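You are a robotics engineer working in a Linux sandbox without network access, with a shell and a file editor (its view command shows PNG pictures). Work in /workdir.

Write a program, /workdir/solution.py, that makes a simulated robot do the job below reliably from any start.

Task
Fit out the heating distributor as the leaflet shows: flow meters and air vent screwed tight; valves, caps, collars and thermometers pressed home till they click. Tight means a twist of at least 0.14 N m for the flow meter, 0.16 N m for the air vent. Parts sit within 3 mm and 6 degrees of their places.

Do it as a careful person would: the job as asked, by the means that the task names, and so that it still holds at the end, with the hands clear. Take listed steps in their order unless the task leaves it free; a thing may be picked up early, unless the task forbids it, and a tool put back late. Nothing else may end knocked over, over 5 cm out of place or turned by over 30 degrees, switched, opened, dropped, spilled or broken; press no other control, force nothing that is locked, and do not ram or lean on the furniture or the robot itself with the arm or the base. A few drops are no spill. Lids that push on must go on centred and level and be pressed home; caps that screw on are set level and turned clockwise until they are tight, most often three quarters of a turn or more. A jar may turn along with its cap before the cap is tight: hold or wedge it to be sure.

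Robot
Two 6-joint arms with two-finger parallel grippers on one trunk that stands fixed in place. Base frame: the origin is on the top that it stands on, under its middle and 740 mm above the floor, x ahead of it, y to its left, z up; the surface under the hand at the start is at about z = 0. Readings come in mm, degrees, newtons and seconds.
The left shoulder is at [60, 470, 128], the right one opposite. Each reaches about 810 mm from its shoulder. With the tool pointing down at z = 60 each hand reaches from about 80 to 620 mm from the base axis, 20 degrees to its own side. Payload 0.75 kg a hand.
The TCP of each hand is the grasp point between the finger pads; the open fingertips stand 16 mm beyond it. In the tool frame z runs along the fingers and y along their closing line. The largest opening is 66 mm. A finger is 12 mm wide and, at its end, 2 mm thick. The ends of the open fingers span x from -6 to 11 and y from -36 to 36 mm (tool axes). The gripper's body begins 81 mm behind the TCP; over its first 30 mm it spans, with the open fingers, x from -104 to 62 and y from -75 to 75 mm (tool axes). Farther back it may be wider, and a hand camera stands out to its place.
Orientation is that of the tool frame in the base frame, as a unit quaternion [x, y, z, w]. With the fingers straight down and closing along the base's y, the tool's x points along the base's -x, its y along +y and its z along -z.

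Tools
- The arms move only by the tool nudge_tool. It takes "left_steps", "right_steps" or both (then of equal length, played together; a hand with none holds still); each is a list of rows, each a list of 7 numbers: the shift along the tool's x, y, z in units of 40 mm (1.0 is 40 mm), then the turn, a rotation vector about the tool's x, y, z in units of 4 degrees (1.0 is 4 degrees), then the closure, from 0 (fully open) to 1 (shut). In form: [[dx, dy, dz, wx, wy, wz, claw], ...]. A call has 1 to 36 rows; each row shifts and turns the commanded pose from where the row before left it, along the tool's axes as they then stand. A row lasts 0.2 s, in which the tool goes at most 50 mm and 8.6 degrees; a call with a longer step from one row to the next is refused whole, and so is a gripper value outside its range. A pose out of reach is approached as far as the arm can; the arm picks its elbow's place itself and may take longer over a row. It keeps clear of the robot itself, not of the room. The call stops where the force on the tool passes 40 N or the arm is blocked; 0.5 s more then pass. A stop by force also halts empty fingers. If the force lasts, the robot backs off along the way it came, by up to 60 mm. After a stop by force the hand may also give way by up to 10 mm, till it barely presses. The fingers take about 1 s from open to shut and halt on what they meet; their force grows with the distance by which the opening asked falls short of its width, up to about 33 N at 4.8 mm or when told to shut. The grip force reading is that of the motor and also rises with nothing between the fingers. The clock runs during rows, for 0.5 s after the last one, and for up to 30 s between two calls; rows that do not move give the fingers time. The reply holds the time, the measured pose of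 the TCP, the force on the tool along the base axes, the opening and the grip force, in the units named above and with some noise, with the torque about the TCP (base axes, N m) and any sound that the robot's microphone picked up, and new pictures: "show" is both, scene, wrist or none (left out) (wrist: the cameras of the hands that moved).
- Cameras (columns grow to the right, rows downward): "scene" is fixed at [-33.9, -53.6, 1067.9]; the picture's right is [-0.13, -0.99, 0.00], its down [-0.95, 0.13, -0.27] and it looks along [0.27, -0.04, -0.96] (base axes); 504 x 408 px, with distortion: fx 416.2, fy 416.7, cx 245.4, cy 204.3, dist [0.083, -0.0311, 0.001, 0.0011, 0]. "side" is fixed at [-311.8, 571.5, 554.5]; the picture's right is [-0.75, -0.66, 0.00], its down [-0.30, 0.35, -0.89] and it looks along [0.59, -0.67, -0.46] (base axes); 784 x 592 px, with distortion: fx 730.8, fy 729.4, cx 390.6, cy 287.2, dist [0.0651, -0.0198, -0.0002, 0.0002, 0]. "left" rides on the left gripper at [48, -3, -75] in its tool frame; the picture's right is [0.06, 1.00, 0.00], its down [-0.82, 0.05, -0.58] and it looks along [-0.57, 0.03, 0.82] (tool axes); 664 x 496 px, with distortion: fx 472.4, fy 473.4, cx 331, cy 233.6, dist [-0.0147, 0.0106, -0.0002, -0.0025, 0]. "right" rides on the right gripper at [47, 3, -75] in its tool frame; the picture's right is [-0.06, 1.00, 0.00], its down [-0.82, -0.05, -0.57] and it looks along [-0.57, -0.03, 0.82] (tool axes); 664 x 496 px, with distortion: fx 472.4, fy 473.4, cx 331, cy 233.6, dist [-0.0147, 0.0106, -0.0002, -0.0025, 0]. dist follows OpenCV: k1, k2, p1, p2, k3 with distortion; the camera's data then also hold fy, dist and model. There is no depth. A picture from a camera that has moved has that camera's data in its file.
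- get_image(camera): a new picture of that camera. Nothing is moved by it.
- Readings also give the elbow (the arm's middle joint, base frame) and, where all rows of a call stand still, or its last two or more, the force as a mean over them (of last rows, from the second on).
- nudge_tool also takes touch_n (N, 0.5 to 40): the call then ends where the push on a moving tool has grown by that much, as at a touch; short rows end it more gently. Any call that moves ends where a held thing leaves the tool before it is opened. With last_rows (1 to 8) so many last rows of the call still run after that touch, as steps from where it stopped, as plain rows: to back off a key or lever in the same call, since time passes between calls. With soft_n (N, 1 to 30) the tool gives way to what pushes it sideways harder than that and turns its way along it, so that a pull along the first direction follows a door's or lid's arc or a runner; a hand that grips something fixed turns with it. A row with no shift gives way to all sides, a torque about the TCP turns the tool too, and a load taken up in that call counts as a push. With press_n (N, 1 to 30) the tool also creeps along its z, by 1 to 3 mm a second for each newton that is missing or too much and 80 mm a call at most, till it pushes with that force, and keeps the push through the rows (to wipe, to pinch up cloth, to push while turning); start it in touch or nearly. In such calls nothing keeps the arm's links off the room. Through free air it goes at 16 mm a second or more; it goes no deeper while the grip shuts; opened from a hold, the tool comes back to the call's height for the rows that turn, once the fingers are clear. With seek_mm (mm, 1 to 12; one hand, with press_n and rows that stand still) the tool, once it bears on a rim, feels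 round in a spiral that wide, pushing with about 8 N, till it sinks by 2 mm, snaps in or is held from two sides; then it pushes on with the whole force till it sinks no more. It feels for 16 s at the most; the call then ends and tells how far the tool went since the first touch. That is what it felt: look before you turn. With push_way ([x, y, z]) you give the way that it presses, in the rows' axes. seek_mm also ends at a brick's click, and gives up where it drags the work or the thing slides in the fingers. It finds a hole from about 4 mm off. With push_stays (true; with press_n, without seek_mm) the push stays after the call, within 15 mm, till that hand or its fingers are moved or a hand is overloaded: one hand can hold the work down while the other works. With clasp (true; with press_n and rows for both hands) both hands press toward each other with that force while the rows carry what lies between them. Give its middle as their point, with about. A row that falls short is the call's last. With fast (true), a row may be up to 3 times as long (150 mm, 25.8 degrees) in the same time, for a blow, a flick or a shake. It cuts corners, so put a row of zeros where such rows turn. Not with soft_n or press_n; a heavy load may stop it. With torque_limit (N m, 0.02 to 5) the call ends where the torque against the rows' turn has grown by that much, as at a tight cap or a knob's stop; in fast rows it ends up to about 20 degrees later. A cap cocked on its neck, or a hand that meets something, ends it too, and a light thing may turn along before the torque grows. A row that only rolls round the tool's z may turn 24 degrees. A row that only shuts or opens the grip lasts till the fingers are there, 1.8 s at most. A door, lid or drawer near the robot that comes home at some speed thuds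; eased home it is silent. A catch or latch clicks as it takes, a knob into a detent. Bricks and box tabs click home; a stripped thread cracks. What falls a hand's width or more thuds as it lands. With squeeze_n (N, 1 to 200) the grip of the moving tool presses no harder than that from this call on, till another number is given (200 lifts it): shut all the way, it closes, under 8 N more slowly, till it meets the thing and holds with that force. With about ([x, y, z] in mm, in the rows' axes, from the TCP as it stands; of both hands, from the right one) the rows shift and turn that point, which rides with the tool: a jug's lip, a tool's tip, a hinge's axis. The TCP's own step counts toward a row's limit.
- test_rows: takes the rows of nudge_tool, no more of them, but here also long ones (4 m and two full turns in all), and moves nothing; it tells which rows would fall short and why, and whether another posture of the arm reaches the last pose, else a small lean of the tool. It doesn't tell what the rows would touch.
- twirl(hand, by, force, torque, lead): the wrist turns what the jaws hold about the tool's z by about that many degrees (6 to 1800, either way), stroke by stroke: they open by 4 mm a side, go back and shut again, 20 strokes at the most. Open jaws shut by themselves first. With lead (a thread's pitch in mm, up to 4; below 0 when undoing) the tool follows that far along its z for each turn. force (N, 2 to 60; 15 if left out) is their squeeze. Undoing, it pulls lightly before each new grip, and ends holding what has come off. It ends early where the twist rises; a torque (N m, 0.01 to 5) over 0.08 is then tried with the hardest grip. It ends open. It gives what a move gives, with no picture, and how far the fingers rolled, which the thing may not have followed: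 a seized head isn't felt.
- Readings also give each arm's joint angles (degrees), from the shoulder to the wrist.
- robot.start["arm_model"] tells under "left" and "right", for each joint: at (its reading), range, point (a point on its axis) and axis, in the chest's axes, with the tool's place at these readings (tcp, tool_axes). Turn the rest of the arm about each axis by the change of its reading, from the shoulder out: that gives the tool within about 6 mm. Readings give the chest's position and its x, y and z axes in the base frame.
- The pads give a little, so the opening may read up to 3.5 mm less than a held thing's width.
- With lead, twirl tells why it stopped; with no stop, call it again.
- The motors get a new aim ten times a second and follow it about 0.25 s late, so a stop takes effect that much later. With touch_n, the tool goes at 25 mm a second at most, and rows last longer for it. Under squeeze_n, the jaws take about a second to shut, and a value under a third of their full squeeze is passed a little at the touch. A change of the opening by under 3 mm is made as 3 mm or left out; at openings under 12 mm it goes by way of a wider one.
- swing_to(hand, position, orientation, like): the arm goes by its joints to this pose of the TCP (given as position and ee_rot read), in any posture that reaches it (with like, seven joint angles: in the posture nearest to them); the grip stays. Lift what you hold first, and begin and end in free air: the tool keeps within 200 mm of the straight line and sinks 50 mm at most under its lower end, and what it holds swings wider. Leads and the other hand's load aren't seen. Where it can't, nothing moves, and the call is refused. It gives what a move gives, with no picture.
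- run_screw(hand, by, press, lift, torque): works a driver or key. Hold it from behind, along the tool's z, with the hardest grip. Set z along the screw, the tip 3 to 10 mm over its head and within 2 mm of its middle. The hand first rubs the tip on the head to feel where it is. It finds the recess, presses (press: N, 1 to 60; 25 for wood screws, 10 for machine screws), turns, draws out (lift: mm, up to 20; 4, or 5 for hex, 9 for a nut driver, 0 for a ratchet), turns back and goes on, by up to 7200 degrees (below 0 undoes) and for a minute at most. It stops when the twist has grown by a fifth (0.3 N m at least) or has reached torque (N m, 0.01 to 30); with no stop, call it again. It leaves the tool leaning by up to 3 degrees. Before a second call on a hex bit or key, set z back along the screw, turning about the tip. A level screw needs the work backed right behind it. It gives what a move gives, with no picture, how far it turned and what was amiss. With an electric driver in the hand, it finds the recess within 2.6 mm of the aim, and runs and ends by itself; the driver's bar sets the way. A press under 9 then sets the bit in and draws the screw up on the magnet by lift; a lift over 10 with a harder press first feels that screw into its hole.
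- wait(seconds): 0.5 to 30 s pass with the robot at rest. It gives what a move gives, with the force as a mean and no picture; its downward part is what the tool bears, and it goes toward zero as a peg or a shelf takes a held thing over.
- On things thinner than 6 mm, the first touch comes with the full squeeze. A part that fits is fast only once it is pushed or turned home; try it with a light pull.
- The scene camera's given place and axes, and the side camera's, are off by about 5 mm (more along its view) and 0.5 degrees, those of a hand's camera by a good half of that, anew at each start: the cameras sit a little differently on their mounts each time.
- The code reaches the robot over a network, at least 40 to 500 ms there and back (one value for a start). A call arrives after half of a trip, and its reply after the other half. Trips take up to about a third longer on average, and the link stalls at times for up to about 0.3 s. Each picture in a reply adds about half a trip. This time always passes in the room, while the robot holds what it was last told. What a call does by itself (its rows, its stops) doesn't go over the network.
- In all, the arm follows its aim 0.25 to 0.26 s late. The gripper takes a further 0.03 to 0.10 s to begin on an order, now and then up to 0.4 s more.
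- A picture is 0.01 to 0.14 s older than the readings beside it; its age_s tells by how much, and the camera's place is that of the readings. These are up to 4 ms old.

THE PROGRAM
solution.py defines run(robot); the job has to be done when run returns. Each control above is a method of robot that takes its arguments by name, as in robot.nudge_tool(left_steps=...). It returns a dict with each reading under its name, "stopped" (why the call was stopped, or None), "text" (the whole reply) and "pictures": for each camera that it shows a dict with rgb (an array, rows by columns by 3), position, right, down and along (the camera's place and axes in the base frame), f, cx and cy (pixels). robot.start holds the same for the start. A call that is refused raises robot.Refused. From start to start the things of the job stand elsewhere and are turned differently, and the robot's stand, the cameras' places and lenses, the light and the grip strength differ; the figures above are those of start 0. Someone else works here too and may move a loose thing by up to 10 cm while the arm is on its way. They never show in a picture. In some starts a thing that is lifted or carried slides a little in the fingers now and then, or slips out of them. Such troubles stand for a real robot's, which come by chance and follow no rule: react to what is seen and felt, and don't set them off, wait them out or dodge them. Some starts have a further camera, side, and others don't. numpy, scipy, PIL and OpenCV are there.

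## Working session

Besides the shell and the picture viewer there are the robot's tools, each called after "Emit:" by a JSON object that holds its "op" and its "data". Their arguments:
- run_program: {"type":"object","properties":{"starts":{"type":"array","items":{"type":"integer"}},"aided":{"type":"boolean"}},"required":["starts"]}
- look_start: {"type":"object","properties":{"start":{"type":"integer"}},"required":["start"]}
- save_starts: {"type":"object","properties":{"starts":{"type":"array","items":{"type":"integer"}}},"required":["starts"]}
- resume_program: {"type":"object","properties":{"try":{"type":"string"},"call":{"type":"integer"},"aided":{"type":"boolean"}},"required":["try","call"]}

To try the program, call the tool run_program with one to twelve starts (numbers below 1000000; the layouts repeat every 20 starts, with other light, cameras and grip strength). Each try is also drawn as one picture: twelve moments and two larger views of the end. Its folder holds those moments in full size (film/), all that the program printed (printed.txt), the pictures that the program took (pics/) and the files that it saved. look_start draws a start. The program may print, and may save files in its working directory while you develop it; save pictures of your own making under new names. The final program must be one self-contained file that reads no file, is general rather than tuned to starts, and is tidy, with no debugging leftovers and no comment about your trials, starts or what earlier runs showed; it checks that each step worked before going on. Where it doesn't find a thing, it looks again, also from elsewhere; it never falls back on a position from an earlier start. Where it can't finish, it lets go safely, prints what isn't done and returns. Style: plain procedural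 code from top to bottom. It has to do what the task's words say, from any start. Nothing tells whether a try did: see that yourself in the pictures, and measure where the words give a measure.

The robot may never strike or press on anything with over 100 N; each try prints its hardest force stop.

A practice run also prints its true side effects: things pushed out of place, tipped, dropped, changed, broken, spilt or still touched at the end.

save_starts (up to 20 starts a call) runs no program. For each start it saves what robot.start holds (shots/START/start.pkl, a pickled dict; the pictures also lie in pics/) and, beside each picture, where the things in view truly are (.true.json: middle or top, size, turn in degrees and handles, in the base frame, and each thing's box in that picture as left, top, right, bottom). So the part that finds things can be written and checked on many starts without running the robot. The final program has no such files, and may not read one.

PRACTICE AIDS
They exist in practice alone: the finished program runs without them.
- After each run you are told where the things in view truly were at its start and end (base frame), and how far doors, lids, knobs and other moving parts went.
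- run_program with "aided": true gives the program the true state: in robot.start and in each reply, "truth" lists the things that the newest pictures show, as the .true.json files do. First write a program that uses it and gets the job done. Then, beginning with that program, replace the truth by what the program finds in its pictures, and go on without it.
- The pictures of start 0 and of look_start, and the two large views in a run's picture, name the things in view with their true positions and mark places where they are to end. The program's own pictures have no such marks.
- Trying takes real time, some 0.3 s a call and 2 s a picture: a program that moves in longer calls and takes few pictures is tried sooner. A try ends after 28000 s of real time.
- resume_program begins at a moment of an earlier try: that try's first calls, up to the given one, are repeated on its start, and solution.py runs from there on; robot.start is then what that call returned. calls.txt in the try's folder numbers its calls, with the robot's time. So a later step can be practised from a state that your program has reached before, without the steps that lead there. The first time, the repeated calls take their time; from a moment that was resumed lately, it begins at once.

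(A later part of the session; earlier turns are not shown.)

```bash
cd /workdir; cat src/e_vision.py src/f_room.py
```

```text
# ---------------------------------------------------------------- pictures

FAINT_EDGE = 0.1


def look(robot, arm):
    return view_in(arm, send(robot, arm, np.zeros((1, 6)), show="wrist"))


def view_in(arm, reply):
    """The picture of the hand's camera in a reply, with the posture at which it was taken."""
    return make_view(arm, reply["pictures"][arm.side])


def make_view(arm, picture):
    K = np.array([[picture["f"], 0, picture["cx"]], [0, picture.get("fy", picture["f"]), picture["cy"]], [0, 0, 1]])
    lens = np.array(picture.get("dist", np.zeros(5)), float)
    rgb = blurred(cv2.undistort(np.ascontiguousarray(picture["rgb"]), K, lens).astype(np.float32), 0.7) + 14
    opponents = np.float32([(0.33, 0.33, 0.33), (0.65, 0.65, -1.3), (1.3, -1.3, 0)])
    dx, dy = (cv2.Sobel(rgb, cv2.CV_32F, *order, scale=0.25) / blurred(rgb, 5) @ opponents.T for order in ((1, 0), (0, 1)))
    doubled = np.dstack([(dx * dx - dy * dy).sum(2), (2 * dx * dy).sum(2)])      # each edge's direction, as twice its angle
    light = np.log(rgb).mean(2)
    return Record(arm=arm, q=arm.q, gap=arm.gap, K=K, light=light, dx=dx, dy=dy, colours=colour_maps(rgb, light),
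                  grain=doubled / (length(doubled)[..., None] + FAINT_EDGE ** 2))


def blurred(image, sigma):
    return cv2.GaussianBlur(image, (0, 0), sigma)


def colour_maps(rgb, light):
    """For each colour, how surely each pixel has it."""
    r, g, b = np.moveaxis(np.log(rgb), 2, 0)
    usual = np.percentile(light, 70)
    colours = np.zeros((6,) + light.shape, np.float32)
    colours[BRASS] = ramp(2 * g - r - b, 0.22, 0.42) * ramp(r - b, 0.3, 0.5)
    colours[RED] = ramp(r - g, 0.5, 0.8)
    colours[BLUE] = ramp(b - r, 0.5, 0.75)
    grey = 1 - colours.max(0)
    colours[BLACK] = grey * ramp(usual - light, 0.4, 0.6)
    colours[WHITE] = grey * ramp(light - usual, 0.05, 0.25) * ramp(np.abs(r - b), 0.4, 0.25)
    return colours


def camera(view):
    return tool(view.arm, view.q) @ mount(view.arm)


def project(view, eye, points):
    local = (points - eye[:3, 3]) @ eye[:3, :3]
    return local[..., :2] / np.maximum(local[..., 2:], 1) * view.K[[0, 1], [0, 1]] + view.K[:2, 2]


def sample(image, pixels):
    """The image at these pixels, and zero beyond its border."""
    flat = pixels.reshape(-1, 2).astype(np.float32)
    padded = np.vstack([flat, np.zeros((512 - len(flat) % 512, 2), np.float32)]).reshape(-1, 512, 2)
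    values = cv2.remap(image, padded, None, cv2.INTER_LINEAR)
    return values.reshape(-1, *image.shape[2:])[:len(flat)].reshape(pixels.shape[:-1] + image.shape[2:])


def entries(solids, source, targets, inset=0.0):
    """At what share of the way from the source to each target each solid is entered (inf if it is missed)."""
    way = (targets - source)[:, None] + 1e-9
    offset = source[:2] - solids[:, :2]
    a, b = (way[..., :2] ** 2).sum(-1), (offset * way[..., :2]).sum(-1)
    root = np.sqrt(np.maximum(b * b - a * ((offset ** 2).sum(-1) - (solids[:, 4] - inset) ** 2), 0))
    ends = (solids[:, 2] + inset - source[2]) / way[..., 2], (solids[:, 3] - inset - source[2]) / way[..., 2]
    enter = np.maximum((-b - root) / a, np.minimum(*ends))
    return np.where((np.minimum((-b + root) / a, np.maximum(*ends)) > enter) & (enter > 0), enter, np.inf)


def finger_faces():
    corners = [(x, y, z) for z, x0, x1, y0, y1 in FINGER[:4] for x in (x0, x1) for y in (y0, y1)]
    return ConvexHull(corners).equations


FINGER_FACES = finger_faces()


def in_sight(view, eye, points, things):
    """Which points lie in the picture and behind neither a finger nor one of the things."""
    pixels = project(view, eye, points)
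    seen = np.all((pixels > 6) & (pixels < np.subtract(view.light.shape[::-1], 7)), axis=1)
    for other in things:
        inward = inverse(other.pose)
        shares = entries(other.shape.solids, apply(inward, eye[:3, 3]), apply(inward, points), 0.3)
        seen &= shares.min(1, initial=np.inf) > 1
    to_tool = mount(view.arm) @ inverse(eye)
    for flip in ((1, 1, 1), (1, -1, 1)):
        source, targets = (apply(to_tool, p) * flip - (0, view.gap / 2, 0) for p in (eye[:3, 3], points))
        outside = FINGER_FACES[:, :3] @ source + FINGER_FACES[:, 3] - 0.8
        rate = (targets - source) @ FINGER_FACES[:, :3].T + 1e-9
        crossing = -outside / rate
        seen &= np.where(rate < 0, crossing, 0).max(1) > np.minimum(np.where(rate > 0, crossing, 1).min(1), 1)
    return seen


def outline(item, eye):
    """Points on a thing's edges and on its contour as seen from the eye, and the edges' directions there."""
    source = apply(inverse(item.pose), eye[:3, 3])
    points, ways, lines = [], [], list(item.shape.lines)
    for x, y, z, radius in item.shape.rings:
        angles = np.linspace(0, 2 * np.pi, int(8 + 2.5 * radius), endpoint=False)
        points.append(np.c_[x + radius * np.cos(angles), y + radius * np.sin(angles), np.full_like(angles, z)])
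        ways.append(np.c_[-np.sin(angles), np.cos(angles), 0 * angles])
    for x, y, low, high, radius, _ in item.shape.solids:
        away = source[:2] - (x, y)
        if length(away) > radius and high - low > 3:
            for angle in np.arctan2(away[1], away[0]) + np.arccos(radius / length(away)) * np.array([1, -1]):
                lines.append([(x + radius * np.cos(angle), y + radius * np.sin(angle), z) for z in (low, high)])
    for start, end in np.array(lines).reshape(-1, 2, 3):
        points.append(np.linspace(start, end, int(length(end - start) / 2) + 3)[1:-1])
        ways.append(np.tile(unit(end - start), (len(points[-1]), 1)))
    return apply(item.pose, np.vstack(points)), np.vstack(ways) @ item.pose[:3, :3].T


def visible_edges(view, eye, things, others):
    """The visible edge points of the things, and the edges' normals in the picture."""
    points, ways = map(np.vstack, zip(*(outline(item, eye) for item in things)))
    seen = in_sight(view, eye, points, things + others)
    return points[seen], normals(view, eye, points[seen], ways[seen])


def normals(view, eye, points, ways):
    return unit(project(view, eye, points + 0.1 * ways) - project(view, eye, points))[:, ::-1] * (1, -1)


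def patches(view, eye, item, others):
    """Points that show each of a thing's colours, and points just beside it that should not, with weights."""
    inward, painted = inverse(item.pose), item.shape.painted
    source = apply(inward, eye[:3, 3])
    sizes = painted[:, 4] * (2 * painted[:, 4] + painted[:, 3] - painted[:, 2])
    chosen = painted[RANDOM.choice(len(painted), 500, p=sizes / sizes.sum())]
    angles, radii = RANDOM.uniform(0, 2 * np.pi, 500), (chosen[:, 4] + 6) * np.sqrt(RANDOM.random(500))
    targets = np.c_[chosen[:, 0] + radii * np.cos(angles), chosen[:, 1] + radii * np.sin(angles),
                    RANDOM.uniform(chosen[:, 2] - 6, chosen[:, 3] + 6)]
    shares = entries(painted, source, targets)
    hit = np.isfinite(shares.min(1))
    points = apply(item.pose, source + np.where(hit, shares.min(1), 1)[:, None] * (targets - source))
    shown = np.where(hit, painted[shares.argmin(1), 5], PLAIN).astype(int)
    seen = in_sight(view, eye, points, others)
    weights = np.zeros((500, 6), np.float32)
    for colour in set(shown[seen]) - {PLAIN}:
        inside, beside = seen & (shown == colour), seen & ~hit
        share = np.sqrt(inside.sum())
        weights[inside, colour] = share / inside.sum()
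        weights[beside, colour] = -0.7 * share / max(beside.sum(), 1)
    used = weights.any(1)
    return points[used], weights[used] / max(weights[weights > 0].sum(), 1e-6)


def displaced(points, centre, changes):
    """The points under each of many changes of pose about a centre."""
    turns = Rotation.from_rotvec(changes[:, 3:], degrees=True).as_matrix()
    return (points - centre) @ turns.transpose(0, 2, 1) + (centre + changes[:, None, :3])


def colour_match(view, eye, points, weights):
    pixels = project(view, eye, points)
    return sum(sample(view.colours[colour], pixels) @ weights[:, colour]
               for colour in np.flatnonzero(weights.any(0))) + np.zeros(points.shape[:-2])


def hunt(views, item, others, spread, rounds=7):
    """Move a thing to where colours and edges fit best nearby. The spread is a 6 x 6 root of its covariance."""
    scope = spread
    for blur in np.geomspace(4, 1.5, rounds):
        changes = np.vstack([np.zeros(6), RANDOM.normal(size=(300, 6)) @ scope.T])
        scores = np.zeros(len(changes))
        for view in views:
            eye, centre = camera(view), item.pose[:3, 3]
            points, weights = patches(view, eye, item, others)
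            scores += colour_match(view, eye, displaced(points, centre, changes), weights)
            points, across = (part[::2] for part in visible_edges(view, eye, [item], others))
            doubled = np.c_[across[:, 0] ** 2 - across[:, 1] ** 2, 2 * across[:, 0] * across[:, 1]]
            found = sample(blurred(view.grain, blur), project(view, eye, displaced(points, centre, changes)))
            scores += blur / 2 * (found * doubled).sum((1, 2)) / (len(points) + 10)
        best = changes[np.argsort(-scores)[:20]]
        item.pose = moved(item.pose, best[:10].mean(0))
        scope = np.linalg.cholesky(0.7 * np.cov(best.T) + 0.25 * scope @ scope.T + 1e-6 * np.eye(6))


def nearest_edges(view, pixels, across, reach):
    """How far along each normal the nearest plain edge lies, and how much that is worth."""
    steps = np.arange(-int(2.5 * reach) - 2, int(2.5 * reach) + 3)
    beside = np.array([-1.5, 0, 1.5])[:, None, None, None] * (across[:, ::-1] * (1, -1))[:, None]
    lines = pixels[:, None] + steps[:, None] * across[:, None] + beside
    slope = length(sample(view.dx, lines).mean(0) * across[:, None, :1] + sample(view.dy, lines).mean(0) * across[:, None, 1:])
    before, here, after = slope[:, :-2], slope[:, 1:-1], slope[:, 2:]
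    worth = (here >= before) * (here > after) * here ** 2 / (here ** 2 + FAINT_EDGE ** 2) * (0.7 + 0.3 * here / (here + 0.3))
    best = np.arange(len(pixels)), (worth * np.exp(-steps[1:-1] ** 2 / (2 * reach ** 2))).argmax(1)
    peak = np.clip(0.5 * (before - after)[best] / np.minimum((before - 2 * here + after)[best], -1e-6), -1, 1)
    offsets = steps[1:-1][best[1]] + peak
    return offsets, worth[best] / (1 + (offsets / (0.6 * reach)) ** 2)


def snap(views, edges, start, spread, reach=3.0):
    """Refine a pose on the edges that edges(view, eye, pose) gives. The answer holds the pose, how well
    the edges fit (0 to 1), how many were in sight, and what the pictures tell about the pose."""
    at, prior = start, np.linalg.inv(spread @ spread.T)
    eyes = [camera(view) for view in views]
    for width in np.geomspace(reach, 1.5, 8):
        information, pull, worths = np.zeros((6, 6)), np.zeros(6), []
        for view, eye in zip(views, eyes):
            points, across = edges(view, eye, at)
            pixels = project(view, eye, points)
            offsets, worth = nearest_edges(view, pixels, across, width)
            rates = ((project(view, eye, displaced(points, at[:3, 3], np.eye(6) * 0.01)) - pixels) * across).sum(2) * 100
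            information += (rates * worth) @ rates.T / 4
            pull += (rates * worth) @ offsets / 4
            worths += list(worth)
        at = moved(at, np.linalg.solve(information + prior, pull - prior @ difference(start, at)))
    return Record(pose=at, quality=np.sum(worths) / (len(worths) + 3), count=len(worths), information=information)


def fit(views, things, others, spread, reach=3.0):
    """Refine the pose of the first of some things that move as one."""
    places = [(item.shape, inverse(things[0].pose) @ item.pose) for item in things]

    def edges(view, eye, at):
        return visible_edges(view, eye, [thing(kind, at @ place) for kind, place in places], others)

    return snap(views, edges, things[0].pose, spread, reach)


def spread_of(shift, turn, axes=np.eye(4)):
    """Standard deviations along and about the axes of a pose, as a root of their covariance."""
    return np.kron(np.eye(2), axes[:3, :3]) * np.r_[np.broadcast_to(shift, 3), np.broadcast_to(turn, 3)]


# ---------------------------------------------------------------- keeping clear

# Boxes (low and high corner) that the hands stay out of: round the robot's trunk, behind the trays, and the bars.
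ROOM = np.array([[(-200, -70, 0), (70, 70, 900)], [(475, -900, 0), (900, 900, 420)]])
BARS = np.array([[(-60, -156, -90), (60, 156, BAR_TOP - MIDDLE)], [(-80, -100, -90), (80, 100, 6 - MIDDLE)]])
WALL_CORNER = np.array([(435, -900, 0), (900, -445, 900)])       # its y is reckoned from the middle of the bench
ARM_BASE = shape("arm base", [(0, 0, -128, 90, 115, PLAIN)], [])


def finger_points():
    heights = np.r_[17, 14, 10:-73:-6]
    x0, x1, y0, y1 = (np.interp(-heights, -FINGER[:, 0], column) for column in FINGER.T[1:])
    return np.vstack([np.c_[x0 + share * (x1 - x0), y, heights] for share in np.linspace(0, 1, 4) for y in (y0, y1)])


def palm_points():
    points = []
    for low, high in PALM:
        grid = np.array(list(product(*(np.linspace(a, b, int((b - a) / 13) + 2) for a, b in zip(low, high)))))
        points.append(grid[np.any((grid == low) | (grid == high), axis=1)])
    return np.vstack(points)


FINGER_POINTS, PALM_POINTS = finger_points(), palm_points()


def rim_points(item):
    angles = np.linspace(0, 2 * np.pi, 10, endpoint=False)
    return apply(item.pose, [(x + radius * np.cos(a), y + radius * np.sin(a), z)
                             for x, y, low, high, radius, _ in item.shape.solids for z in (low, high) for a in angles])


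def outside_by(excess):
    return length(np.maximum(excess, 0)) + np.minimum(excess.max(-1), 0)


def box_distance(boxes, points):
    return outside_by(np.maximum(boxes[:, 0] - points[:, None], points[:, None] - boxes[:, 1])).min(1)


def thing_distance(item, points):
    local, solids = apply(inverse(item.pose), points)[:, None], item.shape.solids
    sideways = length(local[..., :2] - solids[:, :2]) - solids[:, 4]
    lengthways = np.maximum(solids[:, 2] - local[..., 2], local[..., 2] - solids[:, 3])
    return outside_by(np.stack([sideways, lengthways], -1)).min(1)


def floor_at(world, point):
    """The height of the tray or the bench under a point."""
    on_tray = any(np.all(np.abs(apply(inverse(tray), point)[:2]) < TRAY_SIZE) for tray in world.trays.values())
    return TRAY_FLOOR if on_tray else 0


def distance_to_room(world, points, spared=(), floor=TRAY_FLOOR):
    """How far each point is from the nearest obstacle; small things count only nearby."""
    gaps = np.minimum(points[:, 2] - floor, box_distance(np.vstack([ROOM, [WALL_CORNER + (0, world.middle, 0)]]), points))
    for arm in world.arms:
        gaps = np.minimum(gaps, thing_distance(thing(ARM_BASE, pose(arm.shoulder)), points))

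    def count(near, distance):
        if near.any():
            gaps[near] = np.minimum(gaps[near], distance(points[near]))

    beside_bars = box_distance(BARS[:1], apply(inverse(world.distributor.pose), points))
    count(beside_bars < 120, lambda some: box_distance(BARS, apply(inverse(world.distributor.pose), some)))
    count(beside_bars < 95, lambda some: thing_distance(world.distributor, some))
    for tray in world.trays.values():
        count(points[:, 2] < 40, lambda some: box_distance(TRAY_RIMS, apply(inverse(tray), some)))
    for item in world.things:
        if not any(item is other for other in spared):
            count(length(points - item.pose[:3, 3]) < item.shape.half + 45, lambda some: thing_distance(item, some))
    return gaps


def clearance(world, hand, gap, held=None, spared=(), floor=TRAY_FLOOR):
    """The room to spare round the hand and what it holds. Points far from the fingertips need more of it."""
    points = np.vstack([both_sides(FINGER_POINTS, gap), PALM_POINTS] + ([rim_points(held)] if held else []))
    return (distance_to_room(world, apply(hand, points), spared, floor) - 0.04 * np.maximum(-points[:, 2], 0)).min()


def route(world, arm, start, end):
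    """A free way by the joints, with the arm lifted and drawn in as much as it needs, or None."""
    def room(q):
        return clearance(world, tool(arm, q), max(arm.gap, WIDEST * (1 - arm.claw)), arm.held)

    def is_open(first, last, needed):
        return all(room(q) >= needed for q in joint_line(arm, first, last, 14)[1:-1])

    def detours(q):
        needed = min(room(q) - 2, 12)
        lifts = [q + np.radians([0, -back, bend, 0, 0, 0]) for back, bend in ((7, 0), (15, 0), (28, 8), (45, 25), (60, 45))]
        return [(q, needed)] + [(lift, 12) for lift in lifts if lift[1] > LOWEST[1] and lift[2] < HIGHEST[2]]

    ups, downs = detours(start), detours(end)
    for i, k in sorted(product(range(len(ups)), range(len(downs))), key=sum):
        legs = [(start, ups[i][0], ups[0][1])] * (i > 0) + [(ups[i][0], downs[k][0], min(ups[i][1], downs[k][1]))]
        legs += [(downs[k][0], end, downs[0][1])] * (k > 0)
        if all(is_open(*leg) for leg in legs):
            return [q for first, last, _ in legs for q in joint_line(arm, first, last)]
    return None


def park(robot, world, arm):
    """Take an arm out of the way, over its own side of the bench."""
    if not arm.parked:
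        path = route(world, arm, arm.q, readings_for(arm, hand_pose(arm.shoulder + (230, 0, 110), 0)))
        if path is None:
            raise Setback("no free way back")
        unhindered(follow(robot, arm, path))
        arm.parked = True


def make_way(robot, world, arm):
    for other in world.arms:
        if other is not arm:
            park(robot, world, other)


def arrive(robot, world, arm, goal, onward):
    """Travel to a pose, ready to go on toward another, and take a picture there."""
    make_way(robot, world, arm)
    ending = run_up(arm, goal, onward)
    path = route(world, arm, arm.q, ending[0]) if within_limits(ending[0]) else None
    if path is None:
        raise Setback("no free way")
    return view_in(arm, unhindered(follow(robot, arm, path + ending[1:], show="wrist")))


def strain(arm, hand):
    """How awkward a pose is for the arm: near its full reach, its wrist nearly straight, or far wound up."""
    q = joints(arm, hand)
    if not within_limits(q):
        return np.inf
    _, _, bend, roll, pitch, twist = np.degrees(q)
    return 6 * ramp(-bend, -55, -15) ** 2 + 3 * ramp(-pitch, -35, -14) ** 2 + (roll / 150) ** 2 + (twist / 170) ** 4


def looking_at(point, distance, yaw, tilt):
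    """The hand's pose from which a point shows just beyond the open fingertips."""
    return hand_pose(point, yaw, tilt) @ pose(-np.array((48, 0, -75)) - distance * np.array((-0.47, 0, 0.88)))


def view_from(robot, world, arm, point, distance, turn=0, tilt=0, margin=15):
    """Look at a point, as nearly as is safe with this tilt and this turn from the arm's own direction."""
    make_way(robot, world, arm)
    outward = bearing(point - arm.shoulder)
    offers = [(looking_at(point, distance + back, outward + turn + more_turn, tilt + more_tilt),
               (more_turn / 40) ** 2 + (more_tilt / 15) ** 2 + back / 20)
              for back, more_turn, more_tilt in product((0, 30, 70), range(-160, 181, 20), range(-30, 31, 10))]
    for cost, hand in sorted(((cost + strain(arm, hand), hand) for hand, cost in offers), key=lambda offer: offer[0]):
        if np.isfinite(cost) and clearance(world, hand, WIDEST, arm.held) > margin:
            path = route(world, arm, arm.q, readings_for(arm, hand))
            if path is not None:
                return view_in(arm, unhindered(follow(robot, arm, path + path[-1:] * 2, show="wrist")))
    raise Setback("no place to look from")
```

```bash
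cd /workdir; cat src/g_calib.py src/h_survey.py
```

```text
# ---------------------------------------------------------------- calibration

# What is to be expected of an arm's errors: joints, their give under load, the arm's base, the camera's mount.
USUAL_ERRORS = np.r_[[3] * 6, 0.1, 0.2, 0.4, 0.4, [1.5] * 3, [3] * 3, [0.3] * 3]

# The looks at the distributor: how far along it, distance, turn and tilt of the hand, and the room to keep.
CALIBRATION_LOOKS = [(-40, 200, -70, -10, 30), (-30, 190, 40, 10, 25), (40, 190, 0, 25, 20), (-50, 170, 150, -50, 20),
                     (-50, 170, -110, -45, 20), (-60, 170, -60, 35, 20), (-30, 170, 80, -40, 20)]


def sight_fingers(view):
    """Where the open fingers are before the camera. They are darker than what lies behind them."""
    model = thing(shape("fingers", [], [], both_sides(FINGER_EDGES, view.gap)), tool(view.arm, view.q))
    eye, light = camera(view), blurred(view.light, 2.5)
    points, ways = outline(model, eye)
    across = normals(view, eye, points, ways)
    middles = apply(model.pose, both_sides(np.array([(3, 8, -8)]), view.gap))
    inward = project(view, eye, np.repeat(middles, len(points) // 2, axis=0)) - project(view, eye, points)
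    across *= 3 * np.sign((across * inward).sum(1))[:, None]
    shifts = np.mgrid[-8:8.1:0.8, -6:6.1:0.8, -10:10.1:1.25].reshape(3, -1).T @ model.pose[:3, :3].T
    pixels = project(view, eye, points + shifts[:, None])
    contrast = np.tanh(3 * (sample(light, pixels - across) - sample(light, pixels + across))).mean(1)

    def edges(view, eye, at):
        points, ways = outline(thing(model.shape, at), eye)
        return points, normals(view, eye, points, ways)

    return snap([view], edges, pose(shifts[contrast.argmax()]) @ model.pose, spread_of(3, 0.2), 4)


def search_distributor(world, view):
    """The best fit of the distributor anywhere near where it is thought to be."""
    eye, fits = camera(view), []
    model = thing(world.distributor.shape, world.distributor.pose)
    changes = np.array([(x, y, z, 0, 0, yaw) for x, y, z, yaw in
                        product(range(-100, 101, 5), range(-130, 131, 5), (-16, 0, 16), range(-12, 13, 4))], float)
    points, weights = patches(Record(**{**vars(view), "gap": 1e3}), eye, model, [])
    hazy = Record(K=view.K, colours=[blurred(layer, 4) for layer in view.colours])
    scores = np.concatenate([colour_match(hazy, eye, displaced(points, model.pose[:3, 3], batch), weights)
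                             for batch in np.array_split(changes, 20)])
    for _ in range(4):
        best = changes[scores.argmax()]
        scores[length(changes[:, :2] - best[:2]) < 25] = -np.inf
        fits.append(sight_distributor(world, view, moved(model.pose, best), spread_of((4, 4, 10), 3)))
    return max(fits, key=lambda found: found.quality)


def sight_distributor(world, view, guess, spread):
    model = thing(world.distributor.shape, guess)
    hunt([view], model, [], spread, 9)
    return fit([view], [model], [], spread_of(20, 10), 4)


def find_distributor(robot, world, arm):
    """Look for the distributor from well above, and from other places if it does not show."""
    inward = -np.sign(arm.shoulder[1])
    for x, y, turn in ((0, 0, -20), (0, -60, 20), (0, 70, -20), (-60, 0, 0), (60, 0, -50)):
        point = world.distributor.pose[:3, 3] + (x, y * inward, 0)
        view = view_from(robot, world, arm, point, 270, turn * inward, 10, 50)
        found = search_distributor(world, view)
        if found.quality > 0.45:
            return view, found
    raise Setback("the distributor is not to be seen")


def keep_sighting(world, view, found, of_fingers=False):
    """Keep a pose as the camera saw it, with the weights that it deserves."""
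    slack = np.diag([0.1] * 3 + [0.3] * 3 if of_fingers else [0.35] * 3 + [0.1] * 3) ** 2
    covariance = np.linalg.inv(found.information + 1e-6 * np.eye(6)) + slack
    world.sightings.append(Record(arm=view.arm, q=view.q, seen=inverse(camera(view)) @ found.pose, of_fingers=of_fingers,
                                  weights=np.linalg.inv(np.linalg.cholesky(covariance))))


def calibrate(world):
    """Find the arms' errors and the distributor's place that agree best with all sightings."""
    def adopt(values):
        world.arms[0].errors, world.arms[1].errors, (x, y, z, yaw) = np.split(values, (19, 38))
        world.distributor.pose = pose((x, y, z), (0, 0, yaw))

    def misfit(values):
        adopt(values)
        rows = [values[:38] / np.tile(USUAL_ERRORS, 2), (values[38:] - (300, 0, MIDDLE, 0)) / (50, 80, 0.5, 8)]
        for sighting in world.sightings:
            hand = tool(sighting.arm, sighting.q)
            expected = hand if sighting.of_fingers else world.distributor.pose
            rows.append(sighting.weights @ difference(expected, hand @ mount(sighting.arm) @ sighting.seen))
        return np.concatenate(rows)

    at = world.distributor.pose
    start = np.r_[world.arms[0].errors, world.arms[1].errors, at[:3, 3], bearing(at[:3, 0])]
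    answer = least_squares(misfit, start, loss="soft_l1", f_scale=2.5, x_scale="jac", ftol=1e-4)
    adopt(answer.x)
    return np.sqrt(np.mean(answer.fun ** 2))


def calibrate_arms(robot, world):
    """Show each hand camera the distributor and its own fingers from many postures."""
    world.sightings = []
    for arm in world.arms:
        inward = -np.sign(arm.shoulder[1])
        open_to(arm, WIDEST)
        view, found = find_distributor(robot, world, arm)
        if not world.sightings:
            world.distributor.pose = found.pose
        for count, next_look in enumerate(CALIBRATION_LOOKS + [None], 1):
            fingers = sight_fingers(view)
            if fingers.quality > 0.62:
                keep_sighting(world, view, fingers, of_fingers=True)
            if found.quality > 0.45:
                keep_sighting(world, view, found)
                misfit = calibrate(world)
            if next_look:
                y, distance, turn, tilt, margin = next_look
                point = apply(world.distributor.pose, (0, y * inward, 0))
                view = view_from(robot, world, arm, point, distance, turn * inward, tilt, margin)
                found = sight_distributor(world, view, world.distributor.pose, spread_of(6 / count, 2 / count))
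        if sum(sighting.arm is arm and not sighting.of_fingers for sighting in world.sightings) < 6 or misfit > 2:
            raise Setback("the looks at the distributor do not agree")


# ---------------------------------------------------------------- finding the parts

NUDGES = np.array([(x, y, 0, 0, 0, 0) for x, y in product(range(-12, 13, 3), repeat=2)], float)


def point_below(view, eye, pixel, height):
    ray = eye[:3, :3] @ np.linalg.solve(view.K, [*pixel, 1])
    return eye[:3, 3] + ray * (height - eye[2, 3]) / min(ray[2], -1e-6)


def paint(mask, view, eye, points, value, border=0):
    """Fill the outline of some points in a mask."""
    if ((points - eye[:3, 3]) @ eye[:3, 2]).min() > 5:
        hull = cv2.convexHull(project(view, eye, points).round().astype(np.int32))
        cv2.fillConvexPoly(mask, hull, value)
        cv2.polylines(mask, [hull], True, value, 2 * border + 1)


def rule_out(mask, view, eye, item):
    border = int(2.5 * view.K[0, 0] / length(item.pose[:3, 3] - eye[:3, 3])) + 1
    for rim in np.split(rim_points(item), len(item.shape.solids)):
        paint(mask, view, eye, rim, 0, border)


def open_ground(world, view, eye):
    """A mask of the pixels that show the table or a tray."""
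    mask = np.zeros(view.light.shape, np.uint8)
    for x, y in product(range(100, 440, 70), range(-630, 630, 70)):
        paint(mask, view, eye, np.array(list(product((x, x + 70), (y, y + 70), (20,)))), 1)
    for side in (-1, 1):
        for y in np.arange(-156, 156, 39):
            corners = product((side * 20, side * 60), (y, y + 39), (-MIDDLE, 10))
            paint(mask, view, eye, apply(world.distributor.pose, list(corners)), 0, 2)
    for finger in np.split(both_sides(FINGER_POINTS[FINGER_POINTS[:, 2] > -40], view.gap), 2):
        paint(mask, view, eye, apply(tool(view.arm, view.q), finger), 0, 4)
    return mask


def best_nudge(view, eye, item, others, nudges):
    """How well a thing's colours show, at best, when it is shifted a little; and the pose for that."""
    points, weights = patches(view, eye, item, others)
    scores = colour_match(view, eye, displaced(points, item.pose[:3, 3], nudges), weights)
    return scores.max(), moved(item.pose, nudges[scores.argmax()])


def share_in_sight(view, eye, item, others):
    return in_sight(view, eye, rim_points(item), others).mean()


def neighbours(world, item):
    return [other for other in world.things if other is not item and length(other.pose[:3, 3] - item.pose[:3, 3]) < 90]


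def resting_spread(item, sideways):
    """How far a resting thing may be from where it is thought to be."""
    upright = abs(item.pose[2, 2]) > 0.99
    return spread_of((sideways, sideways, 0.7 if upright else 1.2), 0.5 if upright else (3, 3, 8))


def identify(world, view, eye, pixel, colour):
    """The thing that best explains a spot of colour, or None."""
    guesses, floor = [], floor_at(world, point_below(view, eye, pixel, 15))
    for kind, tilt, height, _, rarity in (rest for rest in RESTS if rest[3] == colour):
        tinted = kind.solids[kind.solids[:, 5] == colour]
        anchor = (0, 0, np.average(tinted[:, 2:4].mean(1), weights=(tinted[:, 3] - tinted[:, 2]) * tinted[:, 4]))
        tries = []
        for yaw in range(0, 360, 20) if tilt % 180 else (0,):
            at = leaning((0, 0, floor + height), yaw, tilt)
            at[:2, 3] = (point_below(view, eye, pixel, apply(at, anchor)[2]) - apply(at, anchor))[:2]
            tries.append(best_nudge(view, eye, thing(kind, at), [], NUDGES))
        tries.sort(key=lambda each: -each[0])
        other_way = [each for each in tries if each[1][:3, 2] @ tries[0][1][:3, 2] < 0.5]
        guesses += [(score - rarity, rarity, thing(kind, at)) for score, at in tries[:1] + other_way[:1]]
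    guesses.sort(key=lambda guess: -guess[0])
    found = []
    for score, rarity, item in guesses[:5]:
        if score > max(0.35, guesses[0][0] - 0.25):
            others = neighbours(world, item)
            spread = resting_spread(item, 2)
            hunt([view], item, others, spread, 5)
            result = fit([view], [item], others, spread)
            item.pose, item.quality = result.pose, result.quality
            item.colour = best_nudge(view, eye, item, others, NUDGES / 12)[0]
            if item.quality > 0.3 and item.colour > 0.45 and share_in_sight(view, eye, item, others) > 0.6:
                found.append((item.quality + 0.6 * item.colour - rarity, item))
    return max(found, key=lambda each: each[0])[1] if found else None


def survey(world, view):
    """Bring the list of loose things up to date with what a picture shows."""
    eye = camera(view)
    for item in [item for item in world.things if item.shape.name != "nest"]:
        others = neighbours(world, item)
        if share_in_sight(view, eye, item, others) > 0.7 and best_nudge(view, eye, item, others, NUDGES / 4)[0] < 0.35:
            forget(world, item)
    mask = open_ground(world, view, eye)
    for item in world.things:
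        rule_out(mask, view, eye, item)
    scale = view.K[0, 0] / max(eye[2, 3] - 20, 100)
    for colour in (RED, BLUE, BRASS, BLACK):
        spots = blurred(view.colours[colour] * mask, 3 * scale) * mask
        while spots.max() > 0.45:
            pixel = cv2.minMaxLoc(spots)[3]
            item = identify(world, view, eye, pixel, colour)
            cv2.circle(spots, pixel, int(14 * scale), 0, -1)
            if item:
                for other in neighbours(world, item):
                    if thing_distance(other, item.pose[None, :3, 3])[0] < 0:
                        forget(world, other)
                world.things.append(item)
                rule_out(mask, view, eye, item)
                spots *= mask


def forget(world, item):
    """Take a thing off the list; its nest stays."""
    world.things = [other for other in world.things if other is not item]
    if item.shape.nest:
        world.things.append(thing(item.shape.nest, pose((*item.pose[:2, 3], TRAY_FLOOR + item.shape.nest.half))))


def place_trays(world):
    """Tell where the trays are from the nests that were found."""
    nests = [item.pose[:2, 3] for item in world.things if item.shape.nest or item.shape.name == "nest"]
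    for side, tray in world.trays.items():
        drawn = apply(tray, np.c_[TRAY_NESTS[side], np.zeros(len(TRAY_NESTS[side]))])

        def misses(changes):
            changes = np.insert(np.atleast_2d(changes), [2, 2, 2], 0, axis=1)
            gaps = length(displaced(drawn, tray[:3, 3], changes)[:, :, None, :2] - np.reshape(nests, (-1, 2)))
            return np.c_[gaps.min(2, initial=12), changes[:, [0, 1, 5]] / (25, 25, 5)]

        changes = np.array(list(product(range(-100, 101, 5), range(-100, 101, 5), range(-12, 13, 3))), float)
        x, y, yaw = least_squares(lambda change: misses(change)[0], changes[(misses(changes) ** 2).sum(1).argmin()]).x
        world.trays[side] = moved(tray, (x, y, 0, 0, 0, yaw))


def survey_tray(robot, world, arm, distance=330, turn=0):
    open_to(arm, WIDEST)
    for y in (-60, 60):
        point = apply(world.trays[arm.side], (0, y * np.sign(arm.shoulder[1]), 10))
        survey(world, view_from(robot, world, arm, point, distance, turn))
    place_trays(world)


def loose(world, kind):
    return [item for item in world.things if item.shape.bare is kind]


def search_for(robot, world, kind):
    """Look over the trays and the rest of the bench, again and from other sides, till such a part shows."""
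    arms = sorted(world.arms, key=lambda arm: arm.side != kind.tray)
    spots = [(arms[0], x, y) for x, y in ((330, 255), (330, 375), (200, 110), (400, 110))]
    spots += [(arms[1], x, y) for x, y in ((200, 110), (400, 110), (330, 300))] + [(arms[0], 190, 280), (arms[0], 320, 500)]
    for (distance, turn), (arm, x, y) in product(((300, 0), (220, 60), (220, -60)), spots):
        if loose(world, kind):
            return
        open_to(arm, WIDEST)
        point = np.array([x, world.middle + y * np.sign(arm.shoulder[1]), 10])
        survey(world, view_from(robot, world, arm, point, distance, turn))
    if not loose(world, kind):
        raise Failure(f"no {kind.name} is to be found")
```

```bash
cd /workdir; cat src/i_plan.py src/j_hands.py
```

```text
# ---------------------------------------------------------------- seats and grasps

PAD = np.array([4.0, 0, 9.0])        # the middle of the finger pads, in the tool frame
TIP = np.array([4.5, 0, 17])         # the middle between the fingertips
TIPS = FINGER_POINTS[FINGER_POINTS[:, 2] > -10]
STATIONS = {"flow meter": (37, 46, 55), "valve insert": (7,)}       # other heights at which a lying part can be lifted


def seat(kind, x, y, mouth, rest, home, twist=None, shoulder=None, straddle=10):
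    """A part's place on the distributor. Its foot enters at the height mouth, is let go at rest and ends at home.
    It is screwed tight with a twist, or else pressed on its shoulder with the fingertips straddle apart."""
    return Record(shape=kind, x=x, y=y, mouth=mouth, rest=rest, home=home, twist=twist, shoulder=shoulder,
                  straddle=straddle, foot=None, done=False)


def leaflet():
    """The seats, step by step as the leaflet numbers them."""
    return [[seat(FLOW_METER, FLOW_BAR, y, 84, 79.5, 74, twist=0.14) for y in CIRCUITS],
            [seat(AIR_VENT, FLOW_BAR, VENT_END, 84, 78.5, 74.5, twist=0.16)],
            [seat(COLLAR, FLOW_BAR, y, 136, 92, 90, shoulder=12, straddle=22) for y in CIRCUITS],
            [seat(VALVE, RETURN_BAR, y, 90, 74, 72, shoulder=28) for y in CIRCUITS],
            [seat(CAP, RETURN_BAR, y, 106, 87, 85.5, shoulder=27) for y in CIRCUITS],
            [seat(RED_THERMOMETER, FLOW_BAR, WELL_END, 94, 79, 74.5, shoulder=33)],
            [seat(BLUE_THERMOMETER, RETURN_BAR, WELL_END, 94, 79, 74.5, shoulder=33)]]


def over(world, place, height):
    return apply(world.distributor.pose, (place.x, place.y, height - MIDDLE))


def seated(world, place, foot, spin=0):
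    """The pose of a part over its seat, with its foot at that height."""
    return world.distributor.pose @ pose((place.x, place.y, foot + place.shape.half - MIDDLE), (0, 0, spin))


def assembly(world, without=None):
    """The distributor's shape with the parts that are in their seats."""
    body = DISTRIBUTOR
    for place in sum(world.steps, []):
        if place.foot is not None and place is not without:
            body = joined(body, place.shape, (place.x, place.y, place.foot + place.shape.half - MIDDLE))
    return body


def note_foot(world, place, foot):
    place.foot = foot
    world.distributor.shape = assembly(world)


def grasp(kind, lean, station=None):
    """The hand in a part's frame, leaning by that much from the part's axis; on its grip, or at a station along it."""
    hand = hand_pose((0, 0, 0), 0, lean) @ pose(-PAD)
    if abs(lean) > 70:
        return raised(hand, kind.grip.mean() if station is None else station - kind.half)
    return raised(hand, kind.grip[0] + 1 - apply(hand, TIPS)[:, 2].min())


def stands(item):
    return abs(item.pose[2, 2]) > 0.97


def gripping(world, item, grip):
    """The hand that takes a resting thing with a grip, and the thing's pose in that hand."""
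    middle, axis = item.pose[:3, 3], item.pose[:3, 2]
    frame = leaning(middle, 0, 180 * (axis[2] < 0)) if stands(item) else leaning(middle, bearing(axis), angle_between(axis, UP))
    frame = frame @ pose(turn=(0, 0, grip.spin))
    hand = frame @ grasp(item.shape.bare, grip.lean, grip.station)
    lowest = apply(hand, both_sides(TIPS, grip.gap))[:, 2].min()
    hand = raised(hand, max(grip.lift, floor_at(world, middle) + 1.3 - lowest))
    return hand, inverse(hand) @ frame


def cheapest(offers, room, enough=4.0):
    """Of offers (cost first), the one that is cheapest once a lack of room is counted in; or None."""
    best = None
    for offer in sorted((offer for offer in offers if np.isfinite(offer[0])), key=lambda offer: offer[0]):
        if best and offer[0] >= best[0]:
            break
        spare = room(*offer[1:])
        cost = offer[0] + 4 * (1 - min(spare, enough) / enough) ** 2
        if spare > 0 and (best is None or cost < best[0]):
            best = (cost, *offer[1:])
    return best


def room_to_grip(world, hand, gap, item=None):
    """The room to spare beside the open fingers on their way in; the fingertips may come close to the floor."""
    room = np.inf
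    for back in (0, 12, 30):
        if room > 0:
            room = min(room, clearance(world, along(hand, -back), gap, spared=[item], floor=-4) + back / 10)
    return room


def plan_taking(world, arm, item, lean, spins=None, station=None, lift=0):
    """How best to take a thing with this lean: (cost, grip) or None."""
    kind, offers = item.shape.bare, []
    width = kind.width if station is None else 2 * kind.solids[kind.solids[:, 2] < station - kind.half][-1, 4]
    for spin in spins or (range(0, 360, 15) if stands(item) else (0, 180, 12, -12, 168, 192)):
        grip = Record(lean=lean, spin=spin, station=station, lift=lift, width=width, gap=width + 14)
        hand, in_hand = gripping(world, item, grip)
        shallow = length((inverse(in_hand) - grasp(kind, lean, station))[:3, 3])
        if hand[2, 2] < -0.55 and shallow < 5:
            cost = strain(arm, hand) + (shallow / 3) ** 2 + (0 if stands(item) or spin % 180 == 0 else 1.5)
            offers += [(cost + tight, Record(**{**vars(grip), "gap": width + spare})) for spare, tight in ((14, 0), (7, 1), (4, 3))]
    return cheapest(offers, lambda grip: room_to_grip(world, gripping(world, item, grip)[0], grip.gap, item))


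def plan_setting(world, arm, place, in_hand, wanted=None):
    """The turn at which a part, held as in_hand, is best set into its seat: (cost, spin) or None."""
    held = thing(place.shape, in_hand)

    def hand(foot, spin):
        return seated(world, place, foot, spin) @ inverse(in_hand)

    def room(spin):
        spare = clearance(world, hand(place.rest, spin), place.shape.width + 9)
        return spare if spare < 0 else min(spare, clearance(world, hand(place.mouth + 12, spin), place.shape.width, held) - 2)

    return cheapest([(strain(arm, hand(place.mouth + 12, spin)) + 0.1 * strain(arm, hand(place.rest, spin))
                      + (0 if wanted in (None, spin) else 2), spin) for spin in range(0, 360, 10)], room)


def plan_move(world, item, places):
    """How best to bring a loose part to one of some seats in one go, or None."""
    best = None
    for lean, arm in product(sorted(range(-65, 66, 5), key=abs), world.arms):
        slant = (lean / 35) ** 2
        taking = (best is None or slant < best.cost) and plan_taking(world, arm, item, lean)
        for place in places if taking and (best is None or slant + taking[0] < best.cost) else ():
            setting = plan_setting(world, arm, place, inverse(grasp(place.shape, lean)))
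            if setting and item.shape.nest is STEM_NEST:        # a dial keeps facing the robot
                skew = bearing(world.trays[place.shape.tray][:3, 0])
                taking = plan_taking(world, arm, item, lean, [setting[1] + skew]) or taking
            if setting and (best is None or slant + taking[0] + setting[0] < best.cost):
                best = Record(cost=slant + taking[0] + setting[0], item=item, arm=arm, grip=taking[1], place=place,
                              spin=setting[1])
    return best


def plan_pickup(world, item):
    """How best to take a thing only to put it down elsewhere or another way round, or None."""
    ways = [(((abs(lean) - 90) / 35) ** 2, lean, None, 0) for lean in range(-135, 136, 15)]
    ways += [(cost + 2 * (lift > 0), lean, station, lift) for lean, lift in product((90, -90, 105, -105, 75, -75), (0, 4.5))
             for cost, station in [(0, None)] + [(2, station) for station in STATIONS.get(item.shape.name, ())]]
    best = None
    for (cost, lean, station, lift), arm in product(sorted(ways, key=lambda way: way[0]), world.arms):
        taking = (best is None or cost < best.cost) and plan_taking(world, arm, item, lean, None, station, lift)
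        if taking and (best is None or cost + taking[0] < best.cost):
            best = Record(cost=cost + taking[0], item=item, arm=arm, grip=taking[1], place=None)
    return best


def plan_laying(world, arm):
    """The pose on a tray at which the held part is best put down, so that it is easy to take again; or None."""
    kind, offers = arm.held.shape, []
    rests = [rest for rest in RESTS if rest[0] is kind]
    rests = [rest for rest in rests if rest[1] == 0] + [rest for rest in rests if 0 < rest[1] < 120][:1]
    for (_, tilt, height, *_), x, y in product(rests, range(-90, 91, 15), range(-105, 106, 15)):
        middle = apply(world.trays[arm.side], (x, y, TRAY_FLOOR + height))
        for turn, spin in product(range(-60, 61, 30), (0, 180)):
            at = leaning(middle, bearing(arm.shoulder - middle) + turn, tilt)
            again = at @ pose(turn=(0, 0, 180)) @ grasp(kind, -45 if tilt else 0)
            at = at @ pose(turn=(0, 0, spin))
            hand = at @ inverse(arm.held.pose)
            if hand[2, 2] < -0.55:
                cost = strain(arm, hand) + strain(arm, again) + (turn / 60) ** 2 + (tilt > 0) + 0.3 * RANDOM.random()
                offers.append((cost, at, hand, again))

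    def room(at, *hands):
        spare = distance_to_room(world, rim_points(thing(kind, at)), floor=-20).min() - 2
        for hand in hands:
            spare = spare if spare < 0 else min(spare, room_to_grip(world, hand, kind.width + 14))
        return spare

    best = cheapest(offers, room, 8)


# ---------------------------------------------------------------- taking and setting

HOVER = 25          # how far over its seat's mouth a part is held for the last look


def refit(view, item, others, spread):
    """Find a thing again near where it was. The answer tells whether it is truly there."""
    hunt([view], item, others, spread, 5)
    found = fit([view], [item], others, spread)
    item.pose, item.quality = found.pose, found.quality
    item.colour = best_nudge(view, camera(view), item, others, NUDGES / 12)[0]
    return item.quality > 0.27 and item.colour > 0.3


def sight_held(view):
    """Measure how the part lies in the fingers. The answer is the part as it stands in the room."""
    arm = view.arm
    hand = tool(arm, view.q)
    for shift, turn in ((1.5, 3), (5, 12)):
        item = thing(arm.held.shape, hand @ arm.held.pose)
        if refit(view, item, [], spread_of((shift, 0.4, shift), (1, turn, 1), hand)):
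            arm.held.pose = inverse(hand) @ item.pose
            return item
    raise Setback("the part does not lie in the fingers as it should")


def track_distributor(world, view, others):
    """Follow the distributor, which may have slid on the bench."""
    for slack in (1, 3):
        model = thing(world.distributor.shape, world.distributor.pose)
        refit(view, model, others, spread_of((2.5 * slack, 2.5 * slack, 0.2), (0.03, 0.03, 0.8 * slack)))
        if model.quality > 0.35:
            world.distributor.pose = pose((*model.pose[:2, 3], MIDDLE), (0, 0, bearing(model.pose[:3, 0])))
            return model
    raise Setback("the distributor is not where it was")


def holds(arm):
    return arm.held is not None and arm.claw == 1 and -5 < arm.gap - arm.held.width < 2


def take(robot, world, plan):
    """Look at a loose part from close by, close the fingers on it and lift it."""
    arm, item, grip, kind = plan.arm, plan.item, plan.grip, plan.item.shape.bare
    open_to(arm, WIDEST)
    hand = gripping(world, item, grip)[0]
    view = arrive(robot, world, arm, along(hand, -55), hand)
    if not refit(view, item, neighbours(world, item), resting_spread(item, 2)):
        forget(world, item)
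        raise Setback(f"the {kind.name} is not where it was")
    hand, in_hand = gripping(world, item, grip)
    if room_to_grip(world, hand, grip.gap, item) < -1.5:
        raise Setback(f"no room for the fingers beside the {kind.name}")
    open_to(arm, grip.gap)
    glide(robot, arm, along(hand, -20))
    glide(robot, arm, hand, 5)
    arm.held = thing(kind, inverse(tool(arm)) @ hand @ in_hand)
    arm.held.pose[1, 3], arm.held.width, arm.held.by_grip = 0, grip.width, grip.station is None
    forget(world, item)
    set_gap(robot, arm, 0, squeeze_n=200 if arm.held.by_grip else 12)
    if holds(arm):
        glide(robot, arm, raised(tool(arm), 32))
    if not holds(arm):
        raise Setback(f"the fingers did not get the {kind.name}")


def let_go(robot, world, arm):
    """Open the fingers a little, without strain in the arm, and draw them back."""
    relax(robot, arm)
    set_gap(robot, arm, arm.held.shape.width + 9, squeeze_n=200)
    arm.held = None
    hand = tool(arm)
    glide(robot, arm, raised(along(hand, -15), 20), 6)


def lay_down(robot, world, arm):
    """Put the held part on a free spot of the tray."""
    at = plan_laying(world, arm)
    if at is None:
        raise Setback("no room to put the part down")
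    hand = at @ inverse(arm.held.pose)
    part = sight_held(arrive(robot, world, arm, raised(hand, 40), hand))
    hand = at @ inverse(arm.held.pose)
    fingertips = apply(hand, both_sides(TIPS, arm.gap))[:, 2].min()
    glide(robot, arm, raised(hand, max(0.5, TRAY_FLOOR + 1 - fingertips)), 5, free=False)
    world.things.append(thing(part.shape, at))
    let_go(robot, world, arm)
    open_to(arm, WIDEST)
    survey(world, view_from(robot, world, arm, at[:3, 3], 200))


def foot_of(world, arm, place):
    """Where the held part's foot is: sideways from its seat's axis, and its height."""
    part = inverse(world.distributor.pose) @ tool(arm) @ arm.held.pose
    return apply(part, (0, 0, -place.shape.half)) - (place.x, place.y, -MIDDLE)


def line_up(robot, world, arm, place, spin):
    """Hold the part over its seat and measure both, till they agree with the plan. The answer is the spin."""
    for _ in range(4):
        setting = plan_setting(world, arm, place, arm.held.pose, spin)
        if setting is None:
            lay_down(robot, world, arm)
            raise Setback("the part could not be set as it was held")
        spin = setting[1]
        planned = seated(world, place, place.mouth + HOVER, spin) @ inverse(arm.held.pose)
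        view = arrive(robot, world, arm, planned, raised(planned, -HOVER))
        track_distributor(world, view, [sight_held(view)])
        change = difference(planned, seated(world, place, place.mouth + HOVER, spin) @ inverse(arm.held.pose))
        if length(change[:3]) < 5 and length(change[3:]) < 4:
            return spin
    raise Setback("the part does not keep still in the fingers")


def lower(robot, world, arm, place, spin, aside):
    """Lower the part into its seat by stages, so that it bears only lightly on what stops it. True if it went in."""
    def line(start, end, pace):
        start, end = (pose((*aside, 0)) @ seated(world, place, foot, spin) @ inverse(arm.held.pose) for foot in (start, end))
        return straight_line(arm, start, end, pace)

    unhindered(follow(robot, arm, line(place.mouth + HOVER - 4, place.mouth + 3, 4)))
    goal = foot = foot_of(world, arm, place)[2]
    while goal > place.rest - 1.5 and foot < goal + 3:
        goal = max(min(foot, place.mouth + 2) - 7, place.rest - 1.5)
        unhindered(follow(robot, arm, line(foot, goal, 1.5), free=False))
        foot = foot_of(world, arm, place)[2]
    return foot < place.rest + min(2.5, (place.mouth - place.rest) / 2)


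def set_in(robot, world, arm, place, spin):
    for aside in ((0, 0), (0, 0), (1, 0), (-0.5, 0.9), (-0.5, -0.9), (-1.6, 0), (0.8, 1.4), (0.8, -1.4)):
        spin = line_up(robot, world, arm, place, spin)
        clicks = arm.clicks
        if lower(robot, world, arm, place, spin, aside):
            place.done = arm.clicks > clicks and not place.twist
            note_foot(world, place, place.home if place.done else place.rest)
            let_go(robot, world, arm)
            return
        relax(robot, arm)
        glide(robot, arm, raised(tool(arm), place.mouth + 12 - foot_of(world, arm, place)[2]), 5)
    lay_down(robot, world, arm)
    raise Setback("the part did not go into its seat")
```

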